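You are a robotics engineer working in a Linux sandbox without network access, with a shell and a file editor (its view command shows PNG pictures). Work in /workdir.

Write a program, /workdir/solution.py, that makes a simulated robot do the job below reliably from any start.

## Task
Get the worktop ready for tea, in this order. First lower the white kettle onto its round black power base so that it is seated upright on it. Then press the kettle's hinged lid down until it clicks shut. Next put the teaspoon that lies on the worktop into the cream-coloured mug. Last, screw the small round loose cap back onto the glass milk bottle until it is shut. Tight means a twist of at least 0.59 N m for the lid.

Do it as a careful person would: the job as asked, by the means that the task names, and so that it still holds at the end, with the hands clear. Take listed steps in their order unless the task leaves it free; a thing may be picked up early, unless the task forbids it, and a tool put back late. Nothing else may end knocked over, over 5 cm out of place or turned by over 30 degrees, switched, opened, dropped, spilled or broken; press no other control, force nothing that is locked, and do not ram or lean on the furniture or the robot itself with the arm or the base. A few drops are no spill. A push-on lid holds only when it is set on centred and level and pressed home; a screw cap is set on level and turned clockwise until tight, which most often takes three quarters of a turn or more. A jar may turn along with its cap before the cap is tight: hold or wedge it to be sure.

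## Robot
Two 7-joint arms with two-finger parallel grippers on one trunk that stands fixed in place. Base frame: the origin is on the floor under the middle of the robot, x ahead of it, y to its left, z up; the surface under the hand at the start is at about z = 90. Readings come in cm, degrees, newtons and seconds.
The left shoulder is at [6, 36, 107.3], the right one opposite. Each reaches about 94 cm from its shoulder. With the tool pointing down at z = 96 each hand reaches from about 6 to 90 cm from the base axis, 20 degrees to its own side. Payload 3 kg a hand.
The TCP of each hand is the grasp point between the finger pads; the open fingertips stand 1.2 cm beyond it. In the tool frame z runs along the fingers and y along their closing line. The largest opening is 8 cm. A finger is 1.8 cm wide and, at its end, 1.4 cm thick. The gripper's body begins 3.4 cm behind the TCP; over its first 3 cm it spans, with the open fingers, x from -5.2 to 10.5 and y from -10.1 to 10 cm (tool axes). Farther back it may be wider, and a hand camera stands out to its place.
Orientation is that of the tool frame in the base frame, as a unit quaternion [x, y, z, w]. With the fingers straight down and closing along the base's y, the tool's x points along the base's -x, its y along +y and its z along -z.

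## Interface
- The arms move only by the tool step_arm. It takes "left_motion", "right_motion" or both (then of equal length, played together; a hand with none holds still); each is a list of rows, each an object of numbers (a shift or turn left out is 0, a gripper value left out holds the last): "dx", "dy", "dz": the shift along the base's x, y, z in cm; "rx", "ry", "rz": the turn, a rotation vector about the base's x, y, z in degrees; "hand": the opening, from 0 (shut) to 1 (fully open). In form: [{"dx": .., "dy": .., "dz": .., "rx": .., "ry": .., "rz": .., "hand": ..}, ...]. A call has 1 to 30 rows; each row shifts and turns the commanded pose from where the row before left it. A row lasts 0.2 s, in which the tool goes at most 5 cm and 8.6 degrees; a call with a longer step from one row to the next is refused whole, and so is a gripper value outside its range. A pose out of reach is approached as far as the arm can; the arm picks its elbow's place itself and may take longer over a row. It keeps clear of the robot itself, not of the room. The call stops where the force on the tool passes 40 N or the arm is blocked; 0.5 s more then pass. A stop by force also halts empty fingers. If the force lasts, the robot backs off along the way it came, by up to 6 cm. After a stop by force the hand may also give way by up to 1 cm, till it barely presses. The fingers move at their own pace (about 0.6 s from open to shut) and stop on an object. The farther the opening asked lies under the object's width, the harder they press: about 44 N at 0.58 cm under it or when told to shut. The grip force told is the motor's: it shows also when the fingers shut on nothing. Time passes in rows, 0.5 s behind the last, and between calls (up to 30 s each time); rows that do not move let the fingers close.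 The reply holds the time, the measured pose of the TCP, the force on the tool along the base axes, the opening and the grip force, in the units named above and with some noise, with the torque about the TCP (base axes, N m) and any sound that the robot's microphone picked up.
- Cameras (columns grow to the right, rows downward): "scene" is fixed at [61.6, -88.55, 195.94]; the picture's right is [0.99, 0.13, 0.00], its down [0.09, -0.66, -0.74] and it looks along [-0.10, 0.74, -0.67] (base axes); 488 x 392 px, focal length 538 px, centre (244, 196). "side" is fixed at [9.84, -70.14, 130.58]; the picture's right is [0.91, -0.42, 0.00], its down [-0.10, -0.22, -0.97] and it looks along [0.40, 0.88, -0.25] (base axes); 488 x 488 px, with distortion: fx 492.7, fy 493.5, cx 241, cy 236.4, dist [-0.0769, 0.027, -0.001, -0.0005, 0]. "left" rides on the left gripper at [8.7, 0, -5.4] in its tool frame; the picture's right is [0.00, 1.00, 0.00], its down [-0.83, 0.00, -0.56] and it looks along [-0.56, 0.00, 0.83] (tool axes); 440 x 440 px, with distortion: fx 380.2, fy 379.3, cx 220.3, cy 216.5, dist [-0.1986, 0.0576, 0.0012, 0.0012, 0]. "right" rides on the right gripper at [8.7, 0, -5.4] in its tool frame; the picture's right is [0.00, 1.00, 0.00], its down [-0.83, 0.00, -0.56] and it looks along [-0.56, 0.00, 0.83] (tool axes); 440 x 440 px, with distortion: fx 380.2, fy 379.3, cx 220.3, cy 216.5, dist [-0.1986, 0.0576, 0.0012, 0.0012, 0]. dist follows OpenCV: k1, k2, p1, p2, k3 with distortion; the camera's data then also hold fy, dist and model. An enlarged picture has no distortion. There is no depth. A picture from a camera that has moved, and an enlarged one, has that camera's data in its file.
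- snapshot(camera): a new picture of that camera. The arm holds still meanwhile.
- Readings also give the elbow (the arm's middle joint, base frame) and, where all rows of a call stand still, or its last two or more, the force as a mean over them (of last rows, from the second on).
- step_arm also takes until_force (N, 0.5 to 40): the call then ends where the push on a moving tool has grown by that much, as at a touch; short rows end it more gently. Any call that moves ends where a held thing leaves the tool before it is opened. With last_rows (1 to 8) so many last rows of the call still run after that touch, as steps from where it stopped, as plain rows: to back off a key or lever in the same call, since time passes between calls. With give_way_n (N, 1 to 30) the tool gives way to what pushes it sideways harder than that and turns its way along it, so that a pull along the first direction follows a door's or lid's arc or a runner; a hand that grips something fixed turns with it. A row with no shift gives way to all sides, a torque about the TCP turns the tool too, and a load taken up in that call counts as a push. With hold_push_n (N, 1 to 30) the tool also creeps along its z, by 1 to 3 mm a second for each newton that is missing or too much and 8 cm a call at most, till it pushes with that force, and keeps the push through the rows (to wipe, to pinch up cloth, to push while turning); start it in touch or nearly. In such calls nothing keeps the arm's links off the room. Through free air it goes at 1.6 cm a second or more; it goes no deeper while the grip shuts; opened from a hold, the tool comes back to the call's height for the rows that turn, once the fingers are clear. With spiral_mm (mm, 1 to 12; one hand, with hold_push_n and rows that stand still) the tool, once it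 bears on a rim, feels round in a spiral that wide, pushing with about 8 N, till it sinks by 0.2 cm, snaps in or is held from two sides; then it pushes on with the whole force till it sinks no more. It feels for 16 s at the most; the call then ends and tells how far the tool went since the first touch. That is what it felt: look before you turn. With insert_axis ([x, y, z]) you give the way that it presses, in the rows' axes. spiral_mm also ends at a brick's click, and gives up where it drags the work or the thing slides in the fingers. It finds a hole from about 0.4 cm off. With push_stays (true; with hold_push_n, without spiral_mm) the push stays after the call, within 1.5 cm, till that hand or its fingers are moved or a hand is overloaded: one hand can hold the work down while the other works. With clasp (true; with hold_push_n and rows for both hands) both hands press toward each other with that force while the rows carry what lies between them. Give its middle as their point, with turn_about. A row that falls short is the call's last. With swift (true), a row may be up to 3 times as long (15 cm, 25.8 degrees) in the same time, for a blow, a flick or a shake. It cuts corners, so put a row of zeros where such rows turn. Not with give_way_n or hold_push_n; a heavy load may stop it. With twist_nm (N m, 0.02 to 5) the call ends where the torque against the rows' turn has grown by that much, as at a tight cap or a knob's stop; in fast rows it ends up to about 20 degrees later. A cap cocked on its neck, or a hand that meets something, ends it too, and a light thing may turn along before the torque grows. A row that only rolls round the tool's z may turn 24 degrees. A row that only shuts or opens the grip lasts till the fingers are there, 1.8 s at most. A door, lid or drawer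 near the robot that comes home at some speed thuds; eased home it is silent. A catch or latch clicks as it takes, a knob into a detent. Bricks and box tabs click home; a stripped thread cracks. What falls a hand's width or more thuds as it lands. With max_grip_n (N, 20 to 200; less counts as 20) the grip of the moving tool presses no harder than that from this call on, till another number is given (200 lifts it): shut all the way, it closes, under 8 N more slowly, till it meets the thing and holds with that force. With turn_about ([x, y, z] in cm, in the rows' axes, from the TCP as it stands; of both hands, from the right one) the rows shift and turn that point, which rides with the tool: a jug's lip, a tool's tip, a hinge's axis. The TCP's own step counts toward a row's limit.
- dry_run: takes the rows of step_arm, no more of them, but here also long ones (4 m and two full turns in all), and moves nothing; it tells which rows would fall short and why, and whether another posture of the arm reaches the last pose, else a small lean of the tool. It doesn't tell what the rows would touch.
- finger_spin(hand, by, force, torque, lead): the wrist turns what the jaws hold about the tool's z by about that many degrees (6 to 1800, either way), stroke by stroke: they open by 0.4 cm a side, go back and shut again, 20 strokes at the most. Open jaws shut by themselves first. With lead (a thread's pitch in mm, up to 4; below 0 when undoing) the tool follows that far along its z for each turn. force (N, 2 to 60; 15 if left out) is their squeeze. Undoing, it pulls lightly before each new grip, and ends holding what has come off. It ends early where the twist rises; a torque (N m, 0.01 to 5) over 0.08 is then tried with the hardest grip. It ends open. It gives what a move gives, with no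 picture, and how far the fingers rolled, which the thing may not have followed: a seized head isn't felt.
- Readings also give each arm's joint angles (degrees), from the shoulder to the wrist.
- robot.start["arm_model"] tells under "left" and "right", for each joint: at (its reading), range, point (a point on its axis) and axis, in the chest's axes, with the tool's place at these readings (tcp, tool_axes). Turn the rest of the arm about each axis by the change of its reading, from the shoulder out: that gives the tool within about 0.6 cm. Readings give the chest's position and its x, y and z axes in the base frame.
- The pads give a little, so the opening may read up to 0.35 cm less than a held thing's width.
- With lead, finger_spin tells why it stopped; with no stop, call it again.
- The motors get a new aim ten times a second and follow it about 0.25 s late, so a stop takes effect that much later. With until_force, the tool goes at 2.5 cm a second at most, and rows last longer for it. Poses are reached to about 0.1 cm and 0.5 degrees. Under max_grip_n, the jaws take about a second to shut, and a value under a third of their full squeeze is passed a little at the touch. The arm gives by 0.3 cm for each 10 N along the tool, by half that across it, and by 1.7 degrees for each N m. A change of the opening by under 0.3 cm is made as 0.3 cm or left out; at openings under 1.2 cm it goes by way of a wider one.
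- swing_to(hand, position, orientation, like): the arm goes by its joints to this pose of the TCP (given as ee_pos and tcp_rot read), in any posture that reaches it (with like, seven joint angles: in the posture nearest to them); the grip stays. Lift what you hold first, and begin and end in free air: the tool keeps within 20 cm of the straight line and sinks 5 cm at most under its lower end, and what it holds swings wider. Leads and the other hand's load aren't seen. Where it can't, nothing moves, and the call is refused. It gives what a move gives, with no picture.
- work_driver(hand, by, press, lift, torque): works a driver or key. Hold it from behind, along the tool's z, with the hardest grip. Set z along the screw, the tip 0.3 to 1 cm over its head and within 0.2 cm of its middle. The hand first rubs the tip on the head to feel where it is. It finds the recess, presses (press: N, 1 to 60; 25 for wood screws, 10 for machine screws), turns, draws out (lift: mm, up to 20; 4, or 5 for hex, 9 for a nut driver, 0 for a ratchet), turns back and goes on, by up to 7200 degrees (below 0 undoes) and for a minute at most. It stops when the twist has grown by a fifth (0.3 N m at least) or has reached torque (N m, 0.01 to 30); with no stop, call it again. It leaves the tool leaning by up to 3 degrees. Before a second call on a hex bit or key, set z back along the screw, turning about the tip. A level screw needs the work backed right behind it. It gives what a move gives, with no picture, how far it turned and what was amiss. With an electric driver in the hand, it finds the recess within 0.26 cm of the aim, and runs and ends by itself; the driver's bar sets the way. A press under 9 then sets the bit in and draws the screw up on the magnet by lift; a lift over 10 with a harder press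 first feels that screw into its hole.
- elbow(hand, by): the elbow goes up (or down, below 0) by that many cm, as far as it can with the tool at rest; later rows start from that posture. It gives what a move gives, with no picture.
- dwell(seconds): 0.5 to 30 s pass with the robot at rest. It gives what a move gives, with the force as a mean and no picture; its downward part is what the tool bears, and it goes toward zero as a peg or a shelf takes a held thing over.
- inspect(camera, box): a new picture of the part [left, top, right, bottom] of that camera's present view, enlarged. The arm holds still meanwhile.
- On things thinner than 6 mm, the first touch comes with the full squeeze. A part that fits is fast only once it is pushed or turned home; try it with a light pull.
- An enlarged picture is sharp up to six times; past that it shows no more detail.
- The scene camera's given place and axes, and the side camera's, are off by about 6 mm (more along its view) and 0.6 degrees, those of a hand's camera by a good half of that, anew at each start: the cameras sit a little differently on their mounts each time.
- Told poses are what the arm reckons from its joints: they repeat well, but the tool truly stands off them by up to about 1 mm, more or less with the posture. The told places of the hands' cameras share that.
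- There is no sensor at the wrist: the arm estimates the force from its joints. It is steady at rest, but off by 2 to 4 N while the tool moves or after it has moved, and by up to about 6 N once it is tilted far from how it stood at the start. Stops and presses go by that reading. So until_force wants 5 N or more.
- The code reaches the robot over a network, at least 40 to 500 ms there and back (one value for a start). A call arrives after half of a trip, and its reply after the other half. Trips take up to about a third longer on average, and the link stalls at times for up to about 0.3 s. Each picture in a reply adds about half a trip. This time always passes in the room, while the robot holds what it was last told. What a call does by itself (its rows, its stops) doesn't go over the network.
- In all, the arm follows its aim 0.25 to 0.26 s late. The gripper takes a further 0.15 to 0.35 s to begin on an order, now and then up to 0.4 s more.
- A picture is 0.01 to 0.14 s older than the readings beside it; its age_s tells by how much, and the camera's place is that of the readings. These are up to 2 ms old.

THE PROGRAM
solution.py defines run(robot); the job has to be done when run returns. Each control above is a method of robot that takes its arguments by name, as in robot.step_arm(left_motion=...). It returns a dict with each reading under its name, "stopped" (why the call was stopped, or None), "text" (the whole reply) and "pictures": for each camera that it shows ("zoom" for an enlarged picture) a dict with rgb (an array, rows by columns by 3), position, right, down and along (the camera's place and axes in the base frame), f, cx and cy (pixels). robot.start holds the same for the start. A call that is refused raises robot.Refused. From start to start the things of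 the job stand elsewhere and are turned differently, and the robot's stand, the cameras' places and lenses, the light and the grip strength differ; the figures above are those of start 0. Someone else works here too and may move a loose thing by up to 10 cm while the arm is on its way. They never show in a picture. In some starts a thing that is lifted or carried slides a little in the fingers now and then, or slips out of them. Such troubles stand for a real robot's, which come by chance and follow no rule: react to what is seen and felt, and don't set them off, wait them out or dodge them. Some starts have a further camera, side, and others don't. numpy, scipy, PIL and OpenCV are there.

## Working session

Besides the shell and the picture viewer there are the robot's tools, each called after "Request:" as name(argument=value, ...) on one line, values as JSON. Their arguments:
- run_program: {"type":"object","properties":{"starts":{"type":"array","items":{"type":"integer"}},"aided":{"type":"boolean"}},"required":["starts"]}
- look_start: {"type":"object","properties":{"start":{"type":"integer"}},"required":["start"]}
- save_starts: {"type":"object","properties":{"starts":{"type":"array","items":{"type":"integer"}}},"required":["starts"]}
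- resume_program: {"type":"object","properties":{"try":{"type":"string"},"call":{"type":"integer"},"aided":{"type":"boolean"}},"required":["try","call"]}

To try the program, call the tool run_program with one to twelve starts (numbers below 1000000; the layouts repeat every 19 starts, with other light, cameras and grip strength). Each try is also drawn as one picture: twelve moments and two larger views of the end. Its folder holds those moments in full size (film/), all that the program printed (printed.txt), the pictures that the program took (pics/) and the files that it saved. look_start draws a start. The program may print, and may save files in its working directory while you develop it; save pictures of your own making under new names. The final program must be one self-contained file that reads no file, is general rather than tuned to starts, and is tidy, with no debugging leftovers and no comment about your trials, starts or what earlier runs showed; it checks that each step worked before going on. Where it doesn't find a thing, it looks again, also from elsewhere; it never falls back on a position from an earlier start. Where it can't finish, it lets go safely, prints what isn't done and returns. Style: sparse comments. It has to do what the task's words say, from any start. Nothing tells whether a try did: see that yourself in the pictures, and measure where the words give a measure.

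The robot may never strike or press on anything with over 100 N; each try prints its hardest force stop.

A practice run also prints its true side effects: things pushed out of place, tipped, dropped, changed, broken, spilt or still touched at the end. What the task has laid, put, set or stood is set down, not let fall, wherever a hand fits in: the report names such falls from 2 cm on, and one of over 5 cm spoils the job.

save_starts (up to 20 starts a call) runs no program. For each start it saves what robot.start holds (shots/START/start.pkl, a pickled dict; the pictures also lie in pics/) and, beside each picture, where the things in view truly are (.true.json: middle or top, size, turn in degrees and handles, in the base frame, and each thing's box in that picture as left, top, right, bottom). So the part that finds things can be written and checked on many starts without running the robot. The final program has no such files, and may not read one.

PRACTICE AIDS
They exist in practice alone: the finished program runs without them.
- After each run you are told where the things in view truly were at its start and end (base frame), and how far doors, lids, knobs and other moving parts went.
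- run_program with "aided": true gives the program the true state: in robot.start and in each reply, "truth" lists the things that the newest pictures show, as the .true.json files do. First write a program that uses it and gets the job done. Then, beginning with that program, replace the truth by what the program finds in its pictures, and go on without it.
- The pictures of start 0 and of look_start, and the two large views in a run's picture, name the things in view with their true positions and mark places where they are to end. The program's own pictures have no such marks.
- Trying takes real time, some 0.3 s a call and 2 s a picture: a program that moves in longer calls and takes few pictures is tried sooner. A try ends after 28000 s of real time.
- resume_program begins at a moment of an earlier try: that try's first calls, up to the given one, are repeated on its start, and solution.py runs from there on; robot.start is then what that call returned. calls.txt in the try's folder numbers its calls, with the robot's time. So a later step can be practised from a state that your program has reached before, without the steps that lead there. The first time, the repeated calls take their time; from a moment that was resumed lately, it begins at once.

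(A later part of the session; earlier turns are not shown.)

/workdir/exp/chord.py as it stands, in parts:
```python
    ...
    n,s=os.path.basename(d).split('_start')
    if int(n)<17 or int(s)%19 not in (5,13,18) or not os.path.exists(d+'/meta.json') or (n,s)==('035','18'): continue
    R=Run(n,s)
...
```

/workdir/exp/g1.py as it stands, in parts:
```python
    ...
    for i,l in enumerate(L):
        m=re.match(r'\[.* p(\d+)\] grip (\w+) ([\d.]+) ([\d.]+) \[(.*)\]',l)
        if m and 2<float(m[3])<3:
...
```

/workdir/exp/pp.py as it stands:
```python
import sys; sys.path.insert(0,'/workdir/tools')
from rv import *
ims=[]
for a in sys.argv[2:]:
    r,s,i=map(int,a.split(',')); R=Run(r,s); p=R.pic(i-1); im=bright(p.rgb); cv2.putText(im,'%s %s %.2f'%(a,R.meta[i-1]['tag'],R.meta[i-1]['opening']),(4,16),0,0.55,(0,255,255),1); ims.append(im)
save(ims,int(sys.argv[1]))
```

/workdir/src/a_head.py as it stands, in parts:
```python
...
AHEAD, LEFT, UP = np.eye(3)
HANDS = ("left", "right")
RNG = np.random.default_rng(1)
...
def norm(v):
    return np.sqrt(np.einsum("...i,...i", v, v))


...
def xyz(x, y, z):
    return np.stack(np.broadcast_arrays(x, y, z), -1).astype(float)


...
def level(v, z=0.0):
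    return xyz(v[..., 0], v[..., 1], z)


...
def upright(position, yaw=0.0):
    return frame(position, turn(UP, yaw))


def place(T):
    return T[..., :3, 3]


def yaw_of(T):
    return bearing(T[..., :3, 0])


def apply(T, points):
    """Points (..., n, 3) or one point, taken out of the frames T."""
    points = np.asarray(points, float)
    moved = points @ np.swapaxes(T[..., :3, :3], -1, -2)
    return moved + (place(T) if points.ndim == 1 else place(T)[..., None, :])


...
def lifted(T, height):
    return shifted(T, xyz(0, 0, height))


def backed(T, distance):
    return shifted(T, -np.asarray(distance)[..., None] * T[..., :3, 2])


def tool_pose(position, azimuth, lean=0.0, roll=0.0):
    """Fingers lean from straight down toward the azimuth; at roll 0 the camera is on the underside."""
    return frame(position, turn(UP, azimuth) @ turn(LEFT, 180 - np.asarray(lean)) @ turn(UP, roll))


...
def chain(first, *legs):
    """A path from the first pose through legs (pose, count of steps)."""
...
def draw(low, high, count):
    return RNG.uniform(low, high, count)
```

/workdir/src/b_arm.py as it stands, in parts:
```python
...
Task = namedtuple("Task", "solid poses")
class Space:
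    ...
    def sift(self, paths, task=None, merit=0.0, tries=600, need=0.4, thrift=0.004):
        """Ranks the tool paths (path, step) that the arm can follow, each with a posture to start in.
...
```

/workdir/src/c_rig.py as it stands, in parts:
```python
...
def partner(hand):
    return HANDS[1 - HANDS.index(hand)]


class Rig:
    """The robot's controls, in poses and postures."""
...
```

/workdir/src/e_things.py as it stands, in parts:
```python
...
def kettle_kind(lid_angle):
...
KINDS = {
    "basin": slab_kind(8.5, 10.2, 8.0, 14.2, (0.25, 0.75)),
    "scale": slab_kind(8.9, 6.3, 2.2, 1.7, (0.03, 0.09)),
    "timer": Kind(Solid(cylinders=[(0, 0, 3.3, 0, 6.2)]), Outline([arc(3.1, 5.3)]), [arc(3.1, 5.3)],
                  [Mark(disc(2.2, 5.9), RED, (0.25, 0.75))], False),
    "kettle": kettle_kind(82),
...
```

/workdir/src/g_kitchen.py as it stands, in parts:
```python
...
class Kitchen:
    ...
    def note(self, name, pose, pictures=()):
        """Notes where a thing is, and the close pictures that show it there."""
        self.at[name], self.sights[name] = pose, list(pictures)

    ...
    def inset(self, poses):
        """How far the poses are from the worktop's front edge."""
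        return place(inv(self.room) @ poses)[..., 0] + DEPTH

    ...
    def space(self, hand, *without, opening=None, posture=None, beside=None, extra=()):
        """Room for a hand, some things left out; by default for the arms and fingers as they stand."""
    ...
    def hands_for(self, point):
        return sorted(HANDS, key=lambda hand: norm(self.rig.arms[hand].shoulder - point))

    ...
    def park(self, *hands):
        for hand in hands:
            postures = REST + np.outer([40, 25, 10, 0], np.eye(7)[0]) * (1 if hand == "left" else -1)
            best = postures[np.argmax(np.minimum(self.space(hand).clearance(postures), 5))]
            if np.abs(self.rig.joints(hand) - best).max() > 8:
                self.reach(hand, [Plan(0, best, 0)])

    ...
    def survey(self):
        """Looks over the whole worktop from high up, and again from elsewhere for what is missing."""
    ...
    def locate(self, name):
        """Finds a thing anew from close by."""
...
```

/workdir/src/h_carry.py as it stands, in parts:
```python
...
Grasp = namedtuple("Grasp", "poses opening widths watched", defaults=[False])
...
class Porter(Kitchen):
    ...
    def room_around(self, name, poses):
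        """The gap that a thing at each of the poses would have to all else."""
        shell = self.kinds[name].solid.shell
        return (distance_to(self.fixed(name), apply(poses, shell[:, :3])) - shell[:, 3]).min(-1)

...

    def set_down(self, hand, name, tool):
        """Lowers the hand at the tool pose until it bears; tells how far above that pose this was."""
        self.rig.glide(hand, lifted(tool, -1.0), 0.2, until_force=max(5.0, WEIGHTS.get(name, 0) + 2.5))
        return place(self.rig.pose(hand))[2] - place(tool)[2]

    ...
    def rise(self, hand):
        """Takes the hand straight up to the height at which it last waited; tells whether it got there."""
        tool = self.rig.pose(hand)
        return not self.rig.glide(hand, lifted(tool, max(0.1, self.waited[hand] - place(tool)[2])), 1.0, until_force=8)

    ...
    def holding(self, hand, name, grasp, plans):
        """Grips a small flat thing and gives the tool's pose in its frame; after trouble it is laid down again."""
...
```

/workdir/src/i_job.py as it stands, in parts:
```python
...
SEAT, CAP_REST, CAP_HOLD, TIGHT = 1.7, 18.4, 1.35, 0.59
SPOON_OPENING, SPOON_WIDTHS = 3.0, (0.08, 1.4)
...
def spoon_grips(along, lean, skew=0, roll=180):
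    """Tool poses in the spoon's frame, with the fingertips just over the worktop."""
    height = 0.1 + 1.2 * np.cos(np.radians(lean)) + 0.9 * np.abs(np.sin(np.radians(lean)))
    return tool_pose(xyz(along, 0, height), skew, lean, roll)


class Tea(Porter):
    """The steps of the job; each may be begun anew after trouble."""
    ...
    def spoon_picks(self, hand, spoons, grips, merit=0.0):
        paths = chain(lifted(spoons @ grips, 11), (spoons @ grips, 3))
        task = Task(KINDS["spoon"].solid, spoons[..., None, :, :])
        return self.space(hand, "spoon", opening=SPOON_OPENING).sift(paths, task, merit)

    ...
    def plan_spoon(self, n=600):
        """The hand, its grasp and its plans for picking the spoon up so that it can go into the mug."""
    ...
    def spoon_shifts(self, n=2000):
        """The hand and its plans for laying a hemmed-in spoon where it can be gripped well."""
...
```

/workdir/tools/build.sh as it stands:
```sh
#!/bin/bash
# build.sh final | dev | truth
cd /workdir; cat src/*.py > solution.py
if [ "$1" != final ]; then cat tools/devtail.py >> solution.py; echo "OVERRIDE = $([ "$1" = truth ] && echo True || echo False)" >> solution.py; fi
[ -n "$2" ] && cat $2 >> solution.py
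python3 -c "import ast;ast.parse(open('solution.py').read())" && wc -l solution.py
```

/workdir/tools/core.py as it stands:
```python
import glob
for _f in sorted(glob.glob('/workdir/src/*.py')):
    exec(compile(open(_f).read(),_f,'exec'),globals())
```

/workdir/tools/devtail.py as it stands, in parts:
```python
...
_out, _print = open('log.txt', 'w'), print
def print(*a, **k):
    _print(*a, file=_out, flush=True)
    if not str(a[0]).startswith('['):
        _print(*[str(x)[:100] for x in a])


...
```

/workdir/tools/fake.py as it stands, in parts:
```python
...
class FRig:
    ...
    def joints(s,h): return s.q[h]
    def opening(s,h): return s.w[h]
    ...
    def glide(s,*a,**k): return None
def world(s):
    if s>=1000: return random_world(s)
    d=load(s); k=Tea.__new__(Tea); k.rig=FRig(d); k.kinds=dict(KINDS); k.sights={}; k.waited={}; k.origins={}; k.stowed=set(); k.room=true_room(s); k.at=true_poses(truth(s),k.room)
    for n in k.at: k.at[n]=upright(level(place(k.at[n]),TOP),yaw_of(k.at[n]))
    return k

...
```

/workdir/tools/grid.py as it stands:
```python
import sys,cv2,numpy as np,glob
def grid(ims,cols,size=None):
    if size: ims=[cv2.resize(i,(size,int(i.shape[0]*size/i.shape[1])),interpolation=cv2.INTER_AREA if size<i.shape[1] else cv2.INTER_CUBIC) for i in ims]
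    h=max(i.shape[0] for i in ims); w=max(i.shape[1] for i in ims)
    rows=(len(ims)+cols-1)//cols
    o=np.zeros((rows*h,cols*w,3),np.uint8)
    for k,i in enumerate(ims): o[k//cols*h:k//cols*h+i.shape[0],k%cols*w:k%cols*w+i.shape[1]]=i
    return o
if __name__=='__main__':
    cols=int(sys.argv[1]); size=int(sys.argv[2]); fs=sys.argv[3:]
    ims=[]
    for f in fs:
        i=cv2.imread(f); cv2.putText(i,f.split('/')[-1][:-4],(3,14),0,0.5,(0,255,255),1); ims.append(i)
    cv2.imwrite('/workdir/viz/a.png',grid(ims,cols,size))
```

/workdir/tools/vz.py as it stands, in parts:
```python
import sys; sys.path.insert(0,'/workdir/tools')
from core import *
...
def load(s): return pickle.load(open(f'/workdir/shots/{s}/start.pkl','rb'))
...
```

```bash
cd /workdir && cat > exp/picks.py <<'EOF'
import glob,re,json,sys; sys.path.insert(0,'/workdir/tools')
from vz import *
rows=[]
for f in sorted(glob.glob('runs/0[2-9]*/log.txt')):
    if f<'runs/'+sys.argv[1]: continue
    L=open(f).read().split('\n')
    try: M=json.load(open(f.replace('log.txt','meta.json')))
    except: continue
    for i,l in enumerate(L):
        if 'confirm spoon' in l and i+2<len(L) and 'set_down' in L[i+1] and '] grip' in L[i+2]:
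            p=int(re.search(r' p(\d+)\]',l).group(1)); m=M[p-1]; T=np.array(m['tool']); sp=np.array(m['at']['spoon'])
            g=L[i+2].split('] grip')[1].replace('[',' ').replace(']',' ').split(); sd=L[i+1].split('set_down')[1].split()
            loc=apply(inv(sp),np.array(list(map(float,g[3:6]))))
            rows.append('%s lean %2.0f along %.1f side %.2f z %.2f down %5s w %s F %s %s'%(f[5:-8],np.degrees(np.arccos(-T[2,2])),loc[0],loc[1],loc[2],sd[1],g[1],g[2],re.search(r'tilt \d+',l).group(0) if 'tilt' in l else ''))
print('\n'.join(rows))
EOF
python3 exp/picks.py 026 | sort -k13,13n | cut -c1-100
```

```text
026_start14 lean 16 along -3.1 side 0.06 z 1.59 down -0.02 w 0.0 F 29.1 tilt 13
040_start63 lean 27 along -4.1 side 0.02 z 1.62 down -0.09 w 0.0 F 34.9 tilt 0
047_start101 lean 25 along -3.4 side -0.02 z 2.03 down  0.34 w 0.0 F 31.8 tilt 0
047_start103 lean 27 along -3.2 side -0.03 z 1.53 down -0.16 w 0.0 F 27.4 tilt 0
047_start103 lean 43 along -4.7 side -0.14 z 1.33 down -0.37 w 0.0 F 28.5 tilt 18
047_start107 lean 50 along -0.5 side 0.00 z 1.63 down -0.27 w 0.31 F 45.3 tilt 13
047_start104 lean 42 along 1.0 side 0.06 z 1.77 down -0.27 w 0.42 F 39.2 tilt 13
047_start107 lean  2 along 0.5 side -0.04 z 1.36 down -0.26 w 0.42 F 45.6 tilt 13
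026_start17 lean 25 along -3.3 side -0.26 z 1.67 down -0.02 w 0.43 F 41.2 tilt 0
047_start107 lean 32 along 1.7 side -0.09 z 1.66 down -0.26 w 0.45 F 45.3 tilt 18
047_start101 lean 28 along 1.5 side -0.01 z 1.62 down -0.25 w 0.46 F 47.1 tilt 13
047_start107 lean 28 along -3.1 side -0.00 z 1.65 down -0.05 w 0.59 F 45.1 tilt 13
047_start105 lean 25 along -3.3 side 0.02 z 1.64 down -0.07 w 0.62 F 48.6 tilt 18
047_start104 lean  2 along -3.0 side -0.05 z 1.36 down -0.10 w 0.64 F 38.3 tilt 13
047_start107 lean 31 along -3.5 side -0.33 z 1.68 down -0.06 w 0.64 F 45.4 tilt 18
047_start107 lean 32 along -4.1 side 0.07 z 1.62 down -0.05 w 0.64 F 45.1 tilt 13
040_start59 lean  9 along -3.0 side 0.24 z 1.52 down  0.01 w 0.65 F 43.1 tilt 0
044_start71 lean 25 along -3.5 side 0.03 z 1.57 down -0.07 w 0.65 F 40.4 tilt 18
047_start102 lean  2 along -2.9 side 0.03 z 1.32 down -0.14 w 0.65 F 46.1 tilt 0
047_start104 lean 27 along -3.3 side -0.04 z 1.58 down -0.11 w 0.65 F 39.0 tilt 18
040_start57 lean 25 along -3.6 side 0.02 z 1.59 down -0.10 w 0.66 F 46.2 tilt 0
045_start2000 lean 24 along -3.6 side -0.08 z 1.68 down -0.01 w 0.66 F 52.0 
045_start2001 lean 23 along -3.5 side -0.05 z 1.60 down -0.06 w 0.66 F 39.5 
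044_start70 lean 28 along -3.3 side -0.17 z 1.61 down -0.07 w 0.67 F 47.9 tilt 0
045_start2007 lean 26 along -3.4 side -0.10 z 1.57 down -0.10 w 0.67 F 43.0 
047_start103 lean 25 along -3.4 side -0.03 z 1.56 down -0.11 w 0.67 F 39.6 tilt 13
047_start107 lean 25 along -3.6 side 0.11 z 1.58 down -0.09 w 0.67 F 45.3 tilt 0
026_start17 lean 23 along -3.1 side -0.58 z 1.64 down  0.01 w 0.68 F 40.8 tilt 5
035_start10 lean 25 along -3.4 side -0.03 z 1.55 down -0.09 w 0.68 F 49.3 tilt 0
040_start60 lean 25 along -3.6 side 0.00 z 1.61 down -0.04 w 0.68 F 45.0 tilt 0
040_start63 lean 25 along -3.7 side -0.01 z 1.63 down -0.05 w 0.68 F 47.9 tilt 5
040_start65 lean 25 along -3.3 side 0.09 z 1.57 down -0.09 w 0.68 F 48.2 tilt 0
044_start62 lean 25 along -3.3 side -0.08 z 1.60 down -0.08 w 0.68 F 43.8 tilt 0
044_start68 lean 25 along -3.3 side 0.04 z 1.58 down -0.08 w 0.68 F 44.5 tilt 0
044_start69 lean 27 along -3.1 side 0.08 z 1.59 down -0.10 w 0.68 F 38.7 tilt 0
044_start74 lean 23 along -3.5 side -0.01 z 1.53 down -0.11 w 0.68 F 40.5 tilt 0
044_start75 lean 14 along -3.6 side -0.01 z 1.50 down -0.10 w 0.68 F 47.0 tilt 0
045_start2009 lean 30 along -3.4 side -0.02 z 1.61 down -0.06 w 0.68 F 42.9 
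047_start100 lean 23 along -3.7 side 0.06 z 1.56 down -0.09 w 0.68 F 36.9 tilt 18
047_start106 lean 24 along -3.5 side 0.03 z 1.59 down -0.05 w 0.68 F 48.3 tilt 0
026_start12 lean 22 along -3.6 side 0.66 z 1.63 down -0.07 w 0.69 F 41.1 tilt 0
026_start14 lean  1 along -3.0 side 0.02 z 1.44 down -0.05 w 0.69 F 37.0 tilt 0
026_start16 lean 25 along -3.4 side -0.09 z 1.64 down -0.05 w 0.69 F 43.0 tilt 0
044_start67 lean 25 along -3.3 side 0.08 z 1.63 down -0.07 w 0.69 F 41.1 tilt 0
045_start2002 lean  4 along -3.1 side 0.01 z 1.37 down -0.09 w 0.69 F 41.8 
045_start2003 lean 22 along -3.6 side -0.03 z 1.59 down -0.08 w 0.69 F 45.0 
045_start2006 lean 27 along -3.5 side 0.07 z 1.68 down -0.02 w 0.69 F 43.9 
047_start105 lean 25 along -3.7 side 0.07 z 1.31 down -0.37 w 0.69 F 49.4 tilt 4
026_start11 lean 25 along -3.8 side 0.12 z 1.61 down -0.07 w 0.7 F 48.8 tilt 0
026_start15 lean 30 along -4.0 side 0.13 z 1.60 down -0.08 w 0.7 F 44.4 tilt 0
040_start61 lean  7 along -3.7 side -0.03 z 1.51 down -0.01 w 0.7 F 37.6 tilt 0
040_start64 lean  2 along -3.5 side 0.00 z 1.38 down -0.04 w 0.7 F 41.1 tilt 0
040_start64 lean  3 along -3.2 side -0.04 z 1.37 down -0.08 w 0.7 F 41.3 tilt 0
040_start66 lean 30 along -3.3 side 0.08 z 1.55 down -0.10 w 0.7 F 38.1 tilt 5
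044_start72 lean 25 along -3.8 side 0.27 z 1.59 down -0.11 w 0.7 F 41.1 tilt 0
044_start73 lean 24 along -3.6 side 0.07 z 1.60 down -0.05 w 0.7 F 41.0 tilt 0
045_start2008 lean 24 along -3.6 side -0.18 z 1.59 down -0.07 w 0.7 F 41.2 
047_start101 lean 25 along -3.6 side 0.12 z 1.59 down -0.09 w 0.7 F 46.9 tilt 5
047_start105 lean 24 along -3.6 side 0.09 z 1.64 down -0.01 w 0.7 F 48.7 tilt 0
040_start58 lean 24 along -3.9 side 0.04 z 1.58 down -0.08 w 0.72 F 42.4 tilt 0
045_start2005 lean 25 along -4.0 side -0.14 z 1.56 down -0.11 w 0.72 F 49.7 
047_start100 lean 24 along -3.7 side 0.03 z 1.55 down -0.09 w 0.72 F 36.7 tilt 0
040_start66 lean 30 along -3.9 side 0.02 z 1.58 down -0.12 w 0.73 F 37.6 tilt 0
047_start104 lean 32 along -4.1 side 0.06 z 1.59 down -0.08 w 0.73 F 38.7 tilt 0
045_start2004 lean 33 along -4.5 side 0.01 z 1.68 down -0.03 w 0.75 F 36.9 
026_start16 lean 36 along -4.9 side 0.03 z 1.66 down -0.04 w 0.78 F 43.0 tilt 5
047_start106 lean 20 along -4.9 side -0.07 z 1.57 down -0.05 w 0.82 F 48.5 tilt 176
```

```bash
cd /workdir && cat > extra/spoon_grip.py <<'EOF'


def _run(robot):
    tea = Tea(Rig(robot)); rig = tea.rig
    tea.survey()
    mode, res = ['A'], {}
    old = Rig.grip

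    def grip(self, hand, opening):
        if opening == 0 and mode[0] == 'B':
            self.rows(hand, [{"hand": 0}, {}, {}], max_grip_n=20)
        elif opening == 0 and mode[0] == 'C':
            self.rows(hand, [{"hand": 0.42 / 8}, {}, {}], max_grip_n=200)
        else:
            old(self, hand, opening)
        if opening == 0:
            mode[1:] = [self.opening(hand), self.read[hand + '_finger_force']]
    Rig.grip = grip
    tea.locate('spoon')
    hand = tea.hands_for(place(tea.at['spoon']))[0]
    for k in range(45):
        mode[0] = 'ABC'[k % 3]
        pose = tea.at['spoon']
        along, lean = draw(-4.5, -3, 200), draw(0, 35, 200)
        grasp = Grasp(spoon_grips(along, lean), SPOON_OPENING, SPOON_WIDTHS)
        try:
            plans = tea.spoon_picks(hand, pose, grasp.poses, -0.03 * np.abs(lean - 25))
            if not plans:
                hand = partner(hand); tea.park(*HANDS)
                plans = tea.spoon_picks(hand, pose, grasp.poses)
                if not plans:
                    break
            plans.sort(key=lambda p: norm(p.posture - rig.joints(hand)) - 20 * p.score)
            with tea.holding(hand, 'spoon', grasp, plans):
                rig.glide(hand, lifted(rig.pose(hand), 0.8), 0.4)
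                w = rig.opening(hand)
                rig.glide(hand, lifted(rig.pose(hand), -0.8), 0.4)
                rig.grip(hand, 3)
                tea.rise(hand)
            tea.note('spoon', pose)
            res.setdefault(mode[0], []).append('%.2f/%.0f' % (w, mode[2]))
        except Trouble as e:
            res.setdefault(mode[0], []).append('X' + str(e)[4:12])
            tea.note('spoon', pose)
            try:
                tea.locate('spoon')
            except Trouble:
                break
    for m in res:
        _print(m, *res[m])
EOF
tools/build.sh dev extra/spoon_grip.py
```

```text
2202 solution.py
```

Request:
run_program(starts=[101,103,63,106], aided=true)

```text
start 101: the program ran to its end; ended at 1102 s after 559 calls; force stops 0; side effects: none; picture: runs/049_start101/film.png
truly, at the start (base frame, cm): kettle middle [48.7, 37.1, 99.8], turned -27.0 degrees; kettle base top [94.9, 40.0, 91.7], turned -73.0 degrees; kettle lid middle [50.6, 36.1, 115.6], turned to 81.8 degrees (shut 0.0, open 82.0); teaspoon middle [43.7, -10.0, 90.7], turned -157.0 degrees; mug middle [55.7, 9.0, 94.7], turned -5.0 degrees; glass milk bottle middle [68.3, -1.9, 99.4], turned -151.0 degrees; kettle switch middle [46.4, 27.4, 92.2], turned to 0.0 degrees (shut 0.0, open 14.0); lid middle [55.0, -17.0, 90.6], turned -90.0 degrees; dial middle [69.0, 48.0, 94.8], turned to 0.0 degrees (shut 0.0, open 355.0)
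truly, at the end (base frame, cm): kettle middle [48.7, 37.1, 99.8], turned -27.0 degrees; kettle base top [94.9, 40.0, 91.7], turned -73.0 degrees; kettle lid middle [50.6, 36.1, 115.6], turned to 81.8 degrees (shut 0.0, open 82.0); teaspoon middle [50.6, -9.3, 90.7], turned 161.0 degrees; mug middle [55.7, 9.0, 94.7], turned -5.0 degrees; glass milk bottle middle [68.3, -1.9, 99.4], turned -151.0 degrees; lid middle [55.0, -17.0, 90.6], turned -90.0 degrees; kitchen scale tare button middle [66.9, 9.5, 91.9], slid to -0.0 (shut 0.0, open 0.2); kitchen scale middle [75.5, 15.0, 90.9], turned -90.0 degrees; kettle switch middle [46.4, 27.4, 92.2], turned to 0.0 degrees (shut 0.0, open 14.0); washing up bowl middle [82.5, -36.0, 97.5], turned -90.0 degrees; mug middle [93.0, -12.0, 94.7], turned -120.0 degrees
truly, parts that move: kettle lid turns from 0 (shut) to 82 (open) degrees: 81.8 at the start, 81.8 to 81.8 on the way, 81.8 at the end; kettle switch turns from 0 (shut) to 14 (open) degrees: 0 at the start, 0 to 0 on the way, 0 at the end; dial turns from 0 (shut) to 355 (open) degrees: 0 at the start, 0 to 0 on the way, 0 at the end; kitchen scale tare button slides from 0 (shut) to 2 (open) mm: -0 at the start, -0 to -0 on the way, -0 at the end
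A 0.35/47 0.64/47 0.67/47 0.61/47 0.64/47 0.64/47 0.64/47 0.64/47 0.61/47 0.64/47 0.67/47 0.64/47 0.70/47 0.67/47 0.67/47
B Xspoon is 0.64/39 0.70/22 0.64/39 0.00/47 0.64/38 0.64/38 0.67/21 0.64/39 0.70/23 0.70/19 0.67/37 0.67/40 0.70/21 0.70/22
C 0.61/38 0.70/37 0.67/39 0.64/37 Xspoon is 0.67/38 0.64/38 0.61/42 0.67/35 0.67/40 0.64/40 0.64/41 0.67/36 0.67/41 0.70/23

start 103: the program ran to its end; ended at 1181 s after 568 calls; force stops 4, the hardest at 40 N; side effects: none; picture: runs/049_start103/film.png
truly, at the start (base frame, cm): kettle middle [46.3, 38.0, 99.8], turned 117.0 degrees; kettle base top [96.7, 46.1, 92.0], turned -110.0 degrees; kettle lid middle [45.3, 39.9, 115.6], turned to 81.8 degrees (shut 0.0, open 82.0); teaspoon middle [49.3, -23.0, 90.7], turned -1.0 degrees; mug middle [42.9, 8.8, 94.7], turned 23.0 degrees; glass milk bottle middle [72.5, -3.9, 99.4], turned -94.0 degrees; lid middle [55.0, -12.0, 90.6], turned -90.0 degrees
truly, at the end (base frame, cm): kettle middle [46.3, 38.0, 99.8], turned 117.0 degrees; kettle base top [96.7, 46.1, 92.0], turned -110.0 degrees; kettle lid middle [45.3, 39.9, 115.6], turned to 81.8 degrees (shut 0.0, open 82.0); teaspoon middle [49.0, -23.6, 90.7], turned -4.0 degrees; mug middle [42.9, 8.8, 94.7], turned 23.0 degrees; glass milk bottle middle [72.5, -3.9, 99.4], turned -94.0 degrees; lid middle [55.0, -12.0, 90.6], turned -90.0 degrees; top drawer middle [61.3, -26.0, 78.0], slid to 0.0 (shut 0.0, open 47.5); washing up bowl middle [82.5, -31.0, 97.5], turned -90.0 degrees; second drawer middle [61.3, -26.0, 63.6], slid to 0.0 (shut 0.0, open 47.5); kitchen scale tare button middle [66.9, 14.5, 91.9], slid to -0.0 (shut 0.0, open 0.2)
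truly, parts that move: kettle lid turns from 0 (shut) to 82 (open) degrees: 81.8 at the start, 81.8 to 81.8 on the way, 81.8 at the end; kitchen scale tare button slides from 0 (shut) to 2 (open) mm: -0 at the start, -0 to -0 on the way, -0 at the end; top drawer slides from 0 (shut) to 475 (open) mm: 0 at the start, 0 to 0 on the way, 0 at the end; second drawer slides from 0 (shut) to 475 (open) mm: 0 at the start, 0 to 0 on the way, 0 at the end; third drawer slides from 0 (shut) to 475 (open) mm: 0 at the start, 0 to 0 on the way, 0 at the end
A 0.73/40 0.70/40 0.67/41 0.67/41 0.73/40 0.70/40 0.78/40 0.67/40 0.70/40 0.70/40 0.70/40 0.70/39 0.70/40 0.70/39 0.67/40
B 0.70/32 0.70/34 0.70/33 0.67/34 0.70/32 0.73/31 0.70/33 0.70/35 0.76/28 0.70/33 0.73/34 0.70/34 0.70/33 0.73/33 0.70/32
C 0.73/20 0.70/33 0.81/17 0.73/33 0.70/33 0.70/32 0.73/19 0.73/20 0.73/33 0.70/19 0.73/32 0.73/33 0.70/34 0.70/32 0.73/32

start 63: the program ran to its end; ended at 170 s after 86 calls; force stops 0; side effects: none; picture: runs/049_start63/film.png
truly, at the start (base frame, cm): kettle middle [48.7, 37.1, 99.8], turned -27.0 degrees; kettle base top [94.9, 40.0, 91.7], turned -73.0 degrees; kettle lid middle [50.6, 36.1, 115.6], turned to 81.8 degrees (shut 0.0, open 82.0); teaspoon middle [43.7, -10.0, 90.7], turned -157.0 degrees; mug middle [55.7, 9.0, 94.7], turned -5.0 degrees; glass milk bottle middle [68.3, -1.9, 99.4], turned -151.0 degrees
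truly, at the end (base frame, cm): kettle middle [48.7, 37.1, 99.8], turned -27.0 degrees; kettle base top [94.9, 40.0, 91.7], turned -73.0 degrees; kettle lid middle [50.6, 36.1, 115.6], turned to 81.8 degrees (shut 0.0, open 82.0); teaspoon middle [45.1, -1.3, 90.7], turned -178.0 degrees; mug middle [55.7, 9.0, 94.7], turned -5.0 degrees; glass milk bottle middle [68.3, -1.9, 99.4], turned -151.0 degrees
truly, parts that move: kettle lid turns from 0 (shut) to 82 (open) degrees: 81.8 at the start, 81.8 to 81.8 on the way, 81.8 at the end; crockery cupboard light button slides from 0 (shut) to 2 (open) mm: -0 at the start, -0 to -0 on the way, -0 at the end; dial turns from 0 (shut) to 355 (open) degrees: 0 at the start, 0 to 0 on the way, 0 at the end; kitchen scale tare button slides from 0 (shut) to 2 (open) mm: -0 at the start, -0 to -0 on the way, -0 at the end; kettle switch turns from 0 (shut) to 14 (open) degrees: 0 at the start, 0 to 0 on the way, 0 at the end; top drawer slides from 0 (shut) to 475 (open) mm: 0 at the start, 0 to 0 on the way, 0 at the end; second drawer slides from 0 (shut) to 475 (open) mm: 0 at the start, 0 to 0 on the way, 0 at the end
A Xright ha 0.62/48
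B 0.65/39 Xspoon is
C 0.68/37

start 106: the program ran to its end; ended at 1033 s after 569 calls; force stops 0; side effects: none; picture: runs/049_start106/film.png
truly, at the start (base frame, cm): kettle middle [52.1, 36.8, 99.8], turned 112.0 degrees; kettle base top [98.2, 47.1, 91.7], turned -145.0 degrees; kettle lid middle [51.2, 38.8, 115.6], turned to 81.8 degrees (shut 0.0, open 82.0); teaspoon middle [50.1, -10.4, 90.7], turned -97.0 degrees; mug middle [62.1, 10.0, 94.7], turned -74.0 degrees; glass milk bottle middle [82.2, -8.8, 99.4], turned -117.0 degrees
truly, at the end (base frame, cm): kettle middle [52.1, 36.8, 99.8], turned 112.0 degrees; kettle base top [98.2, 47.1, 91.7], turned -145.0 degrees; kettle lid middle [51.2, 38.8, 115.6], turned to 81.8 degrees (shut 0.0, open 82.0); teaspoon middle [49.5, -10.6, 90.7], turned -96.0 degrees; mug middle [62.1, 10.0, 94.7], turned -74.0 degrees; glass milk bottle middle [82.2, -8.8, 99.4], turned -117.0 degrees; lid middle [60.0, -17.0, 90.6], turned -90.0 degrees; kitchen scale tare button middle [71.9, 9.5, 91.9], slid to -0.0 (shut 0.0, open 0.2); kitchen scale middle [80.5, 15.0, 90.9], turned -90.0 degrees
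truly, parts that move: kettle lid turns from 0 (shut) to 82 (open) degrees: 81.8 at the start, 81.8 to 81.8 on the way, 81.8 at the end; kitchen scale tare button slides from 0 (shut) to 2 (open) mm: -0 at the start, -0 to -0 on the way, -0 at the end; top drawer slides from 0 (shut) to 475 (open) mm: 0 at the start, 0 to 0 on the way, 0 at the end
A 0.72/48 0.67/48 0.72/48 0.67/48 0.65/48 0.65/48 0.65/48 0.66/48 0.67/48 0.66/48 0.69/48 0.72/48 0.74/48 0.72/47 0.72/48
B 0.65/40 0.69/19 0.75/38 0.73/22 0.69/39 0.73/38 0.73/25 0.69/22 0.76/22 0.70/22 0.74/18 0.70/39 0.73/38 0.73/38 0.68/40
C 0.68/36 0.70/40 0.69/37 0.67/39 0.72/23 0.66/39 0.70/40 0.72/39 0.75/36 0.67/41 0.74/37 0.66/40 0.77/28 0.69/39 0.69/41
```

```bash
cd /workdir && grep -B4 -A1 "limit" runs/049_start103/log.txt | sed -E 's/ +/ /g' | cut -c1-170 | head -30; grep -B6 -A3 "does not hold" runs/049_start63/log.txt | sed -E 's/ +/ /g' | cut -c1-170 | head;  grep -E "truth: moved tea" runs/049_start63/log.txt | head -3 | cut -c1-150
```

```text
[161.5 #80 p14] confirm spoon 0.54 err [ 0.08 -0.13 0. ] yaw -0.2 tilt 0
[169.2 #82 p14] set_down right -0.07 [-0.6, -0.9, 1.2] [0.08, 0.04, 0.09] 3.0
[185.5 #90 p14] reach right n 396 score 5.2 [ 21. -20. -3. 148. -3. 49. -158.] off 0.4
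[186.8 #92 p15] confirm spoon 0.51 err [-0.03 -0.06 0. ] yaw -0.2 tilt 0
[194.3 #94 p15] step_arm stopped: stopped in row 6 (right hand): the force on the tool passed its limit at 40 N (the readings are from after the heard: None
[194.3 #94 p15] set_down right -0.09 [0.0, 0.7, 0.1] [-0.09, 0.11, -0.03] 3.0
--
[593.4 #286 p31] set_down right -0.09 [-0.1, -0.1, 1.1] [0.06, 0.02, 0.03] 3.02
[596.2 #288 p31] grip right 0.67 39.7 [ 46.19 -23.43 91.39]
[609.2 #294 p31] reach right n 395 score 5.2 [ 31. -23. -12. 151. -10. 45. -153.] off 1.1
[610.5 #296 p32] confirm spoon 0.54 err [ 0.03 -0.05 0. ] yaw -0.6 tilt 0
[618.1 #298 p32] step_arm stopped: stopped in row 6 (right hand): the force on the tool passed its limit at 40 N (the readings are from after the heard: None
[618.1 #298 p32] set_down right -0.08 [0.6, 0.0, 0.9] [-0.08, 0.3, 0.16] 2.97
--
[710.9 #344 p36] confirm spoon 0.50 err [-0.01 0.04 0.1 ] yaw -1.6 tilt 5
[718.7 #346 p36] set_down right -0.11 [0.4, 0.3, 0.3] [0.0, 0.07, -0.03] 2.97
[734.2 #354 p36] reach right n 371 score 5.2 [ 32. -21. -14. 149. -8. 48. -154.] off 0.1
[735.5 #356 p37] confirm spoon 0.51 err [0.03 0.03 0.1 ] yaw -1.0 tilt 5
[743.3 #358 p37] step_arm stopped: stopped in row 6 (right hand): the force on the tool passed its limit at 40 N (the readings are from after the heard: None
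[743.3 #358 p37] set_down right -0.09 [-0.1, 0.2, 0.7] [-0.09, 0.22, 0.03] 3.02
--
[835.0 #404 p41] confirm spoon 0.55 err [ 0.06 -0.06 0. ] yaw 0.5 tilt 0
[843.0 #406 p41] set_down right -0.07 [0.1, -0.5, 1.0] [0.05, 0.12, 0.09] 3.0
[859.3 #414 p41] reach right n 373 score 5.2 [ 31. -23. -12. 150. -9. 48. -153.] off 0.3
[860.6 #416 p42] confirm spoon 0.46 err [ 0.18 -0.13 0. ] yaw -0.0 tilt 0
[868.2 #418 p42] step_arm stopped: stopped in row 6 (right hand): the force on the tool passed its limit at 40 N (the readings are from after the heard: None
[868.2 #418 p42] set_down right -0.10 [0.7, -0.7, 0.0] [0.17, 0.16, -0.06] 3.02
```

```bash
cd /workdir && grep -n -E "confirm spoon|find spoon 0.[34]" runs/047_start103/log.txt | sed -E 's/ +/ /g' | cut -c1-100 | tail -4; for s in 101 104 105 106; do grep -B1 "TROUBLE there is no way" runs/047_start$s/log.txt | grep "find spoon" | sed -n '1p;$p' | cut -c1-60; done; grep -E "spoon_in_mug" runs/047_start107/log.txt | head -3
```

```text
42:[121.3 #61 p16] find spoon 0.45 err [-0.37 0.04 0.3 ] yaw -0.2 tilt 13
49:[171.2 #76 p19] confirm spoon 0.44 err [-0.25 -0.04 0.3 ] yaw 1.2 tilt 13
112:[376.8 #175 p45] find spoon 0.41 err [-0.31 0.14 0.7 ] yaw -2.2 tilt 18
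114:[398.0 #182 p46] confirm spoon 0.40 err [-0.05 -0.03 0.7 ] yaw -1.2 tilt 18
[305.2 #148 p29] find spoon 0.58 err [-0.11  0.17  0.3 ] yaw
[721.9 #340 p78] find spoon 0.55 err [-0.08  0.15  0.3 ] yaw
[172.0 #72 p18] find spoon 0.43 err [-0.13  0.    0.3 ] yaw 
[920.9 #380 p89] find spoon 0.64 err [-0.19  0.07  0.4 ] yaw
[373.2 #169 p34] find spoon 0.40 err [-0.05 -0.13  0.  ] yaw
[769.6 #342 p76] find spoon 0.49 err [ 0.02 -0.18  0.  ] yaw
[145.8 #77 p18] find spoon 0.47 err [-0.2   0.49  0.3 ] yaw 
[603.9 #298 p75] find spoon 0.56 err [-0.12  0.17  0.3 ] yaw
[665.0 #311 p61] spoon_in_mug 0.10
[668.1 #314 p62] spoon_in_mug 0.11
[671.3 #317 p63] spoon_in_mug 0.10
```

```bash
cd /workdir && python3 exp/pp.py 4 47,101,78 47,104,18 47,104,89 47,105,76 47,106,18 47,106,75 47,103,46 47,107,62
```

```text
(no output)
```

View /workdir/viz/a.png

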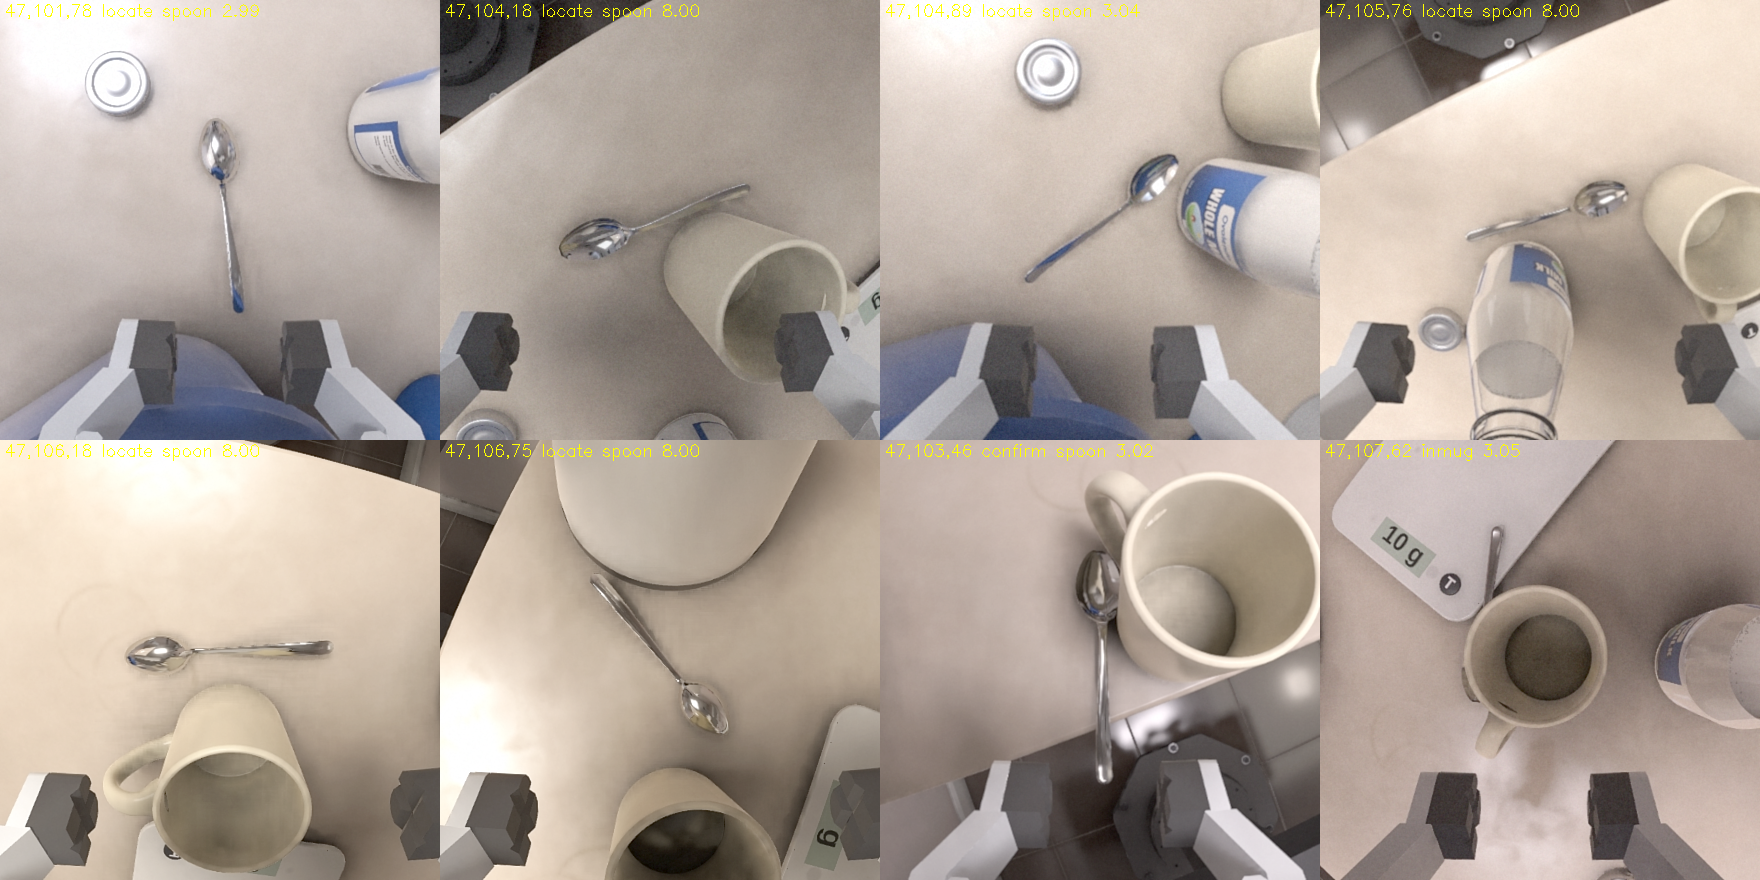

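```bash
cd /workdir && tools/build.sh final >/dev/null; cat > exp/cover.py <<'EOF'
import sys; sys.path.insert(0,'/workdir/tools')
from fake import *
import multiprocessing as mp
def fallen(s):
    g=np.random.default_rng(s); k=world(s%19); k.at['kettle']=upright(place(k.at['base'])+SEAT*UP,yaw_of(k.room)-90); k.kinds['kettle']=kettle_kind(0); k.park(*HANDS)
    a,b=place(k.at['spoon']),place(k.at['mug'])
    while True:
        P=upright(a+g.uniform(0.2,1)*(b-a)+level(g.normal(0,6,3)),g.uniform(0,360))
        if k.room_around('spoon',P)>-0.4 and k.inset(P)>2: break
    k.at['spoon']=P; return k
def feas(k,tools):
    paths=chain(backed(tools,8),(tools,2)); n=0
    for h in HANDS: n+=len(k.space(h,'spoon',opening=k.op).sift(paths,Task(KINDS['spoon'].solid,k.at['spoon'])))
    return n
def one(s):
    k=fallen(s); P=k.at['spoon']; n=3000
    if k.plan_spoon(): return s,'direct'
    try: sh=len(k.spoon_shifts()[1])
    except Trouble: sh=0
    k.op=2.5; g=feas(k,P@spoon_grips(draw(-6,2,n),draw(-55,55,n),draw(-45,45,n),RNG.choice([0,180],n)))
    k.op=0; tp=lambda x: P@backed(tool_pose(xyz(x,0,0.9),draw(0,360,n),draw(0,55,n),RNG.choice([0,180],n)),1.2)
    b=feas(k,tp(np.full(n,4.6))); a=feas(k,tp(draw(-6,4.6,n)))
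    return s,'gap %.1f shift %d grip %d bowl %d any %d'%(k.room_around('spoon',P),sh,g,b,a)
if __name__=='__main__':
    with mp.Pool(2) as pool:
        r=list(pool.imap(one,range(int(sys.argv[1]),int(sys.argv[2]))))
    print(sum(x[1]=='direct' for x in r),'direct of',len(r)); [print(*x) for x in r if x[1]!='direct']
EOF
time OMP_NUM_THREADS=1 python3 exp/cover.py 0 76
```

```text
45 direct of 76
0 gap 1.9 shift 489 grip 778 bowl 768 any 742
2 gap 4.8 shift 435 grip 591 bowl 728 any 739
3 gap 3.8 shift 306 grip 798 bowl 846 any 788
7 gap 1.3 shift 0 grip 714 bowl 438 any 622
9 gap -0.0 shift 515 grip 830 bowl 907 any 855
10 gap 0.4 shift 34 grip 640 bowl 583 any 622
12 gap -0.3 shift 0 grip 0 bowl 637 any 903
14 gap 1.8 shift 667 grip 813 bowl 836 any 849
18 gap 0.2 shift 411 grip 477 bowl 487 any 446
20 gap 1.4 shift 0 grip 0 bowl 839 any 850
28 gap 3.2 shift 357 grip 816 bowl 832 any 769
33 gap 5.7 shift 777 grip 858 bowl 939 any 901
34 gap 4.6 shift 490 grip 753 bowl 635 any 595
38 gap -0.1 shift 809 grip 993 bowl 834 any 840
39 gap 0.2 shift 248 grip 879 bowl 818 any 842
41 gap 2.2 shift 492 grip 885 bowl 840 any 858
43 gap 2.5 shift 884 grip 567 bowl 708 any 665
45 gap 2.2 shift 0 grip 410 bowl 582 any 607
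49 gap 1.4 shift 603 grip 869 bowl 814 any 685
50 gap 0.5 shift 1080 grip 720 bowl 696 any 803
51 gap -0.3 shift 0 grip 656 bowl 762 any 587
54 gap 1.9 shift 0 grip 575 bowl 794 any 604
59 gap 4.0 shift 442 grip 672 bowl 650 any 715
62 gap -0.1 shift 320 grip 568 bowl 572 any 540
64 gap 1.8 shift 742 grip 671 bowl 795 any 683
66 gap 0.3 shift 0 grip 643 bowl 811 any 681
67 gap 1.7 shift 0 grip 484 bowl 587 any 519
68 gap 0.0 shift 0 grip 818 bowl 135 any 684
69 gap 0.5 shift 0 grip 0 bowl 0 any 0
73 gap 4.5 shift 566 grip 777 bowl 874 any 840
75 gap 0.4 shift 270 grip 413 bowl 476 any 425
real	3m58.680s
user	7m24.172s
sys	0m19.430s
```

```bash
cd /workdir && grep -n -E "moved mug|stopped|carry|legs|DROP" runs/047_start104/log.txt | sed -E 's/ +/ /g' | cut -c1-190 | head -14
```

```text
26:[101.9 #42 p11] DROP from [ 48.73 5.35 101.26] width 0.73
115:[368.9 #149 p39] carry spoon right from [49.34 7.59 90. ] yaw [-108. 114.] to [ 46.77 -22.76 90. ] entry [0. 0.] lifts [11 11 11 11 8 8 8 8 8 8 8 8] open 4.0
122:[435.0 #176 p41] legs [10.9 w0.42 t17] [11.0 w0.42 t17] [10.8 w0.42 t17] [7.8 w0.42 t18] [7.8 w0.42 t17] [7.7 w0.42 t17] [7.8 w0.42 t18] [7.8 w0.42 t17]
129:[477.7 #191 p43] DROP from [ 52.75 -14.73 103.09] width 0.65
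156:[584.0 #235 p51] DROP from [ 59.35 -1.77 117.07] width 0.64
157:[586.0 #236 p51] step_arm stopped: heard: thud, thud
```

```bash
cd /workdir; ls; wc -l src/*; cat tools/build.sh
```

```text
exp
extra
old
pics
runs
shots
solution.py
src
start0
tools
viz
  161 src/a_head.py
  272 src/b_arm.py
  100 src/c_rig.py
  131 src/d_picture.py
  162 src/e_things.py
  217 src/f_find.py
  144 src/g_kitchen.py
  239 src/h_carry.py
  437 src/i_job.py
 1863 total
#!/bin/bash
# build.sh final | dev | truth
cd /workdir; cat src/*.py > solution.py
if [ "$1" != final ]; then cat tools/devtail.py >> solution.py; echo "OVERRIDE = $([ "$1" = truth ] && echo True || echo False)" >> solution.py; fi
[ -n "$2" ] && cat $2 >> solution.py
python3 -c "import ast;ast.parse(open('solution.py').read())" && wc -l solution.py
```

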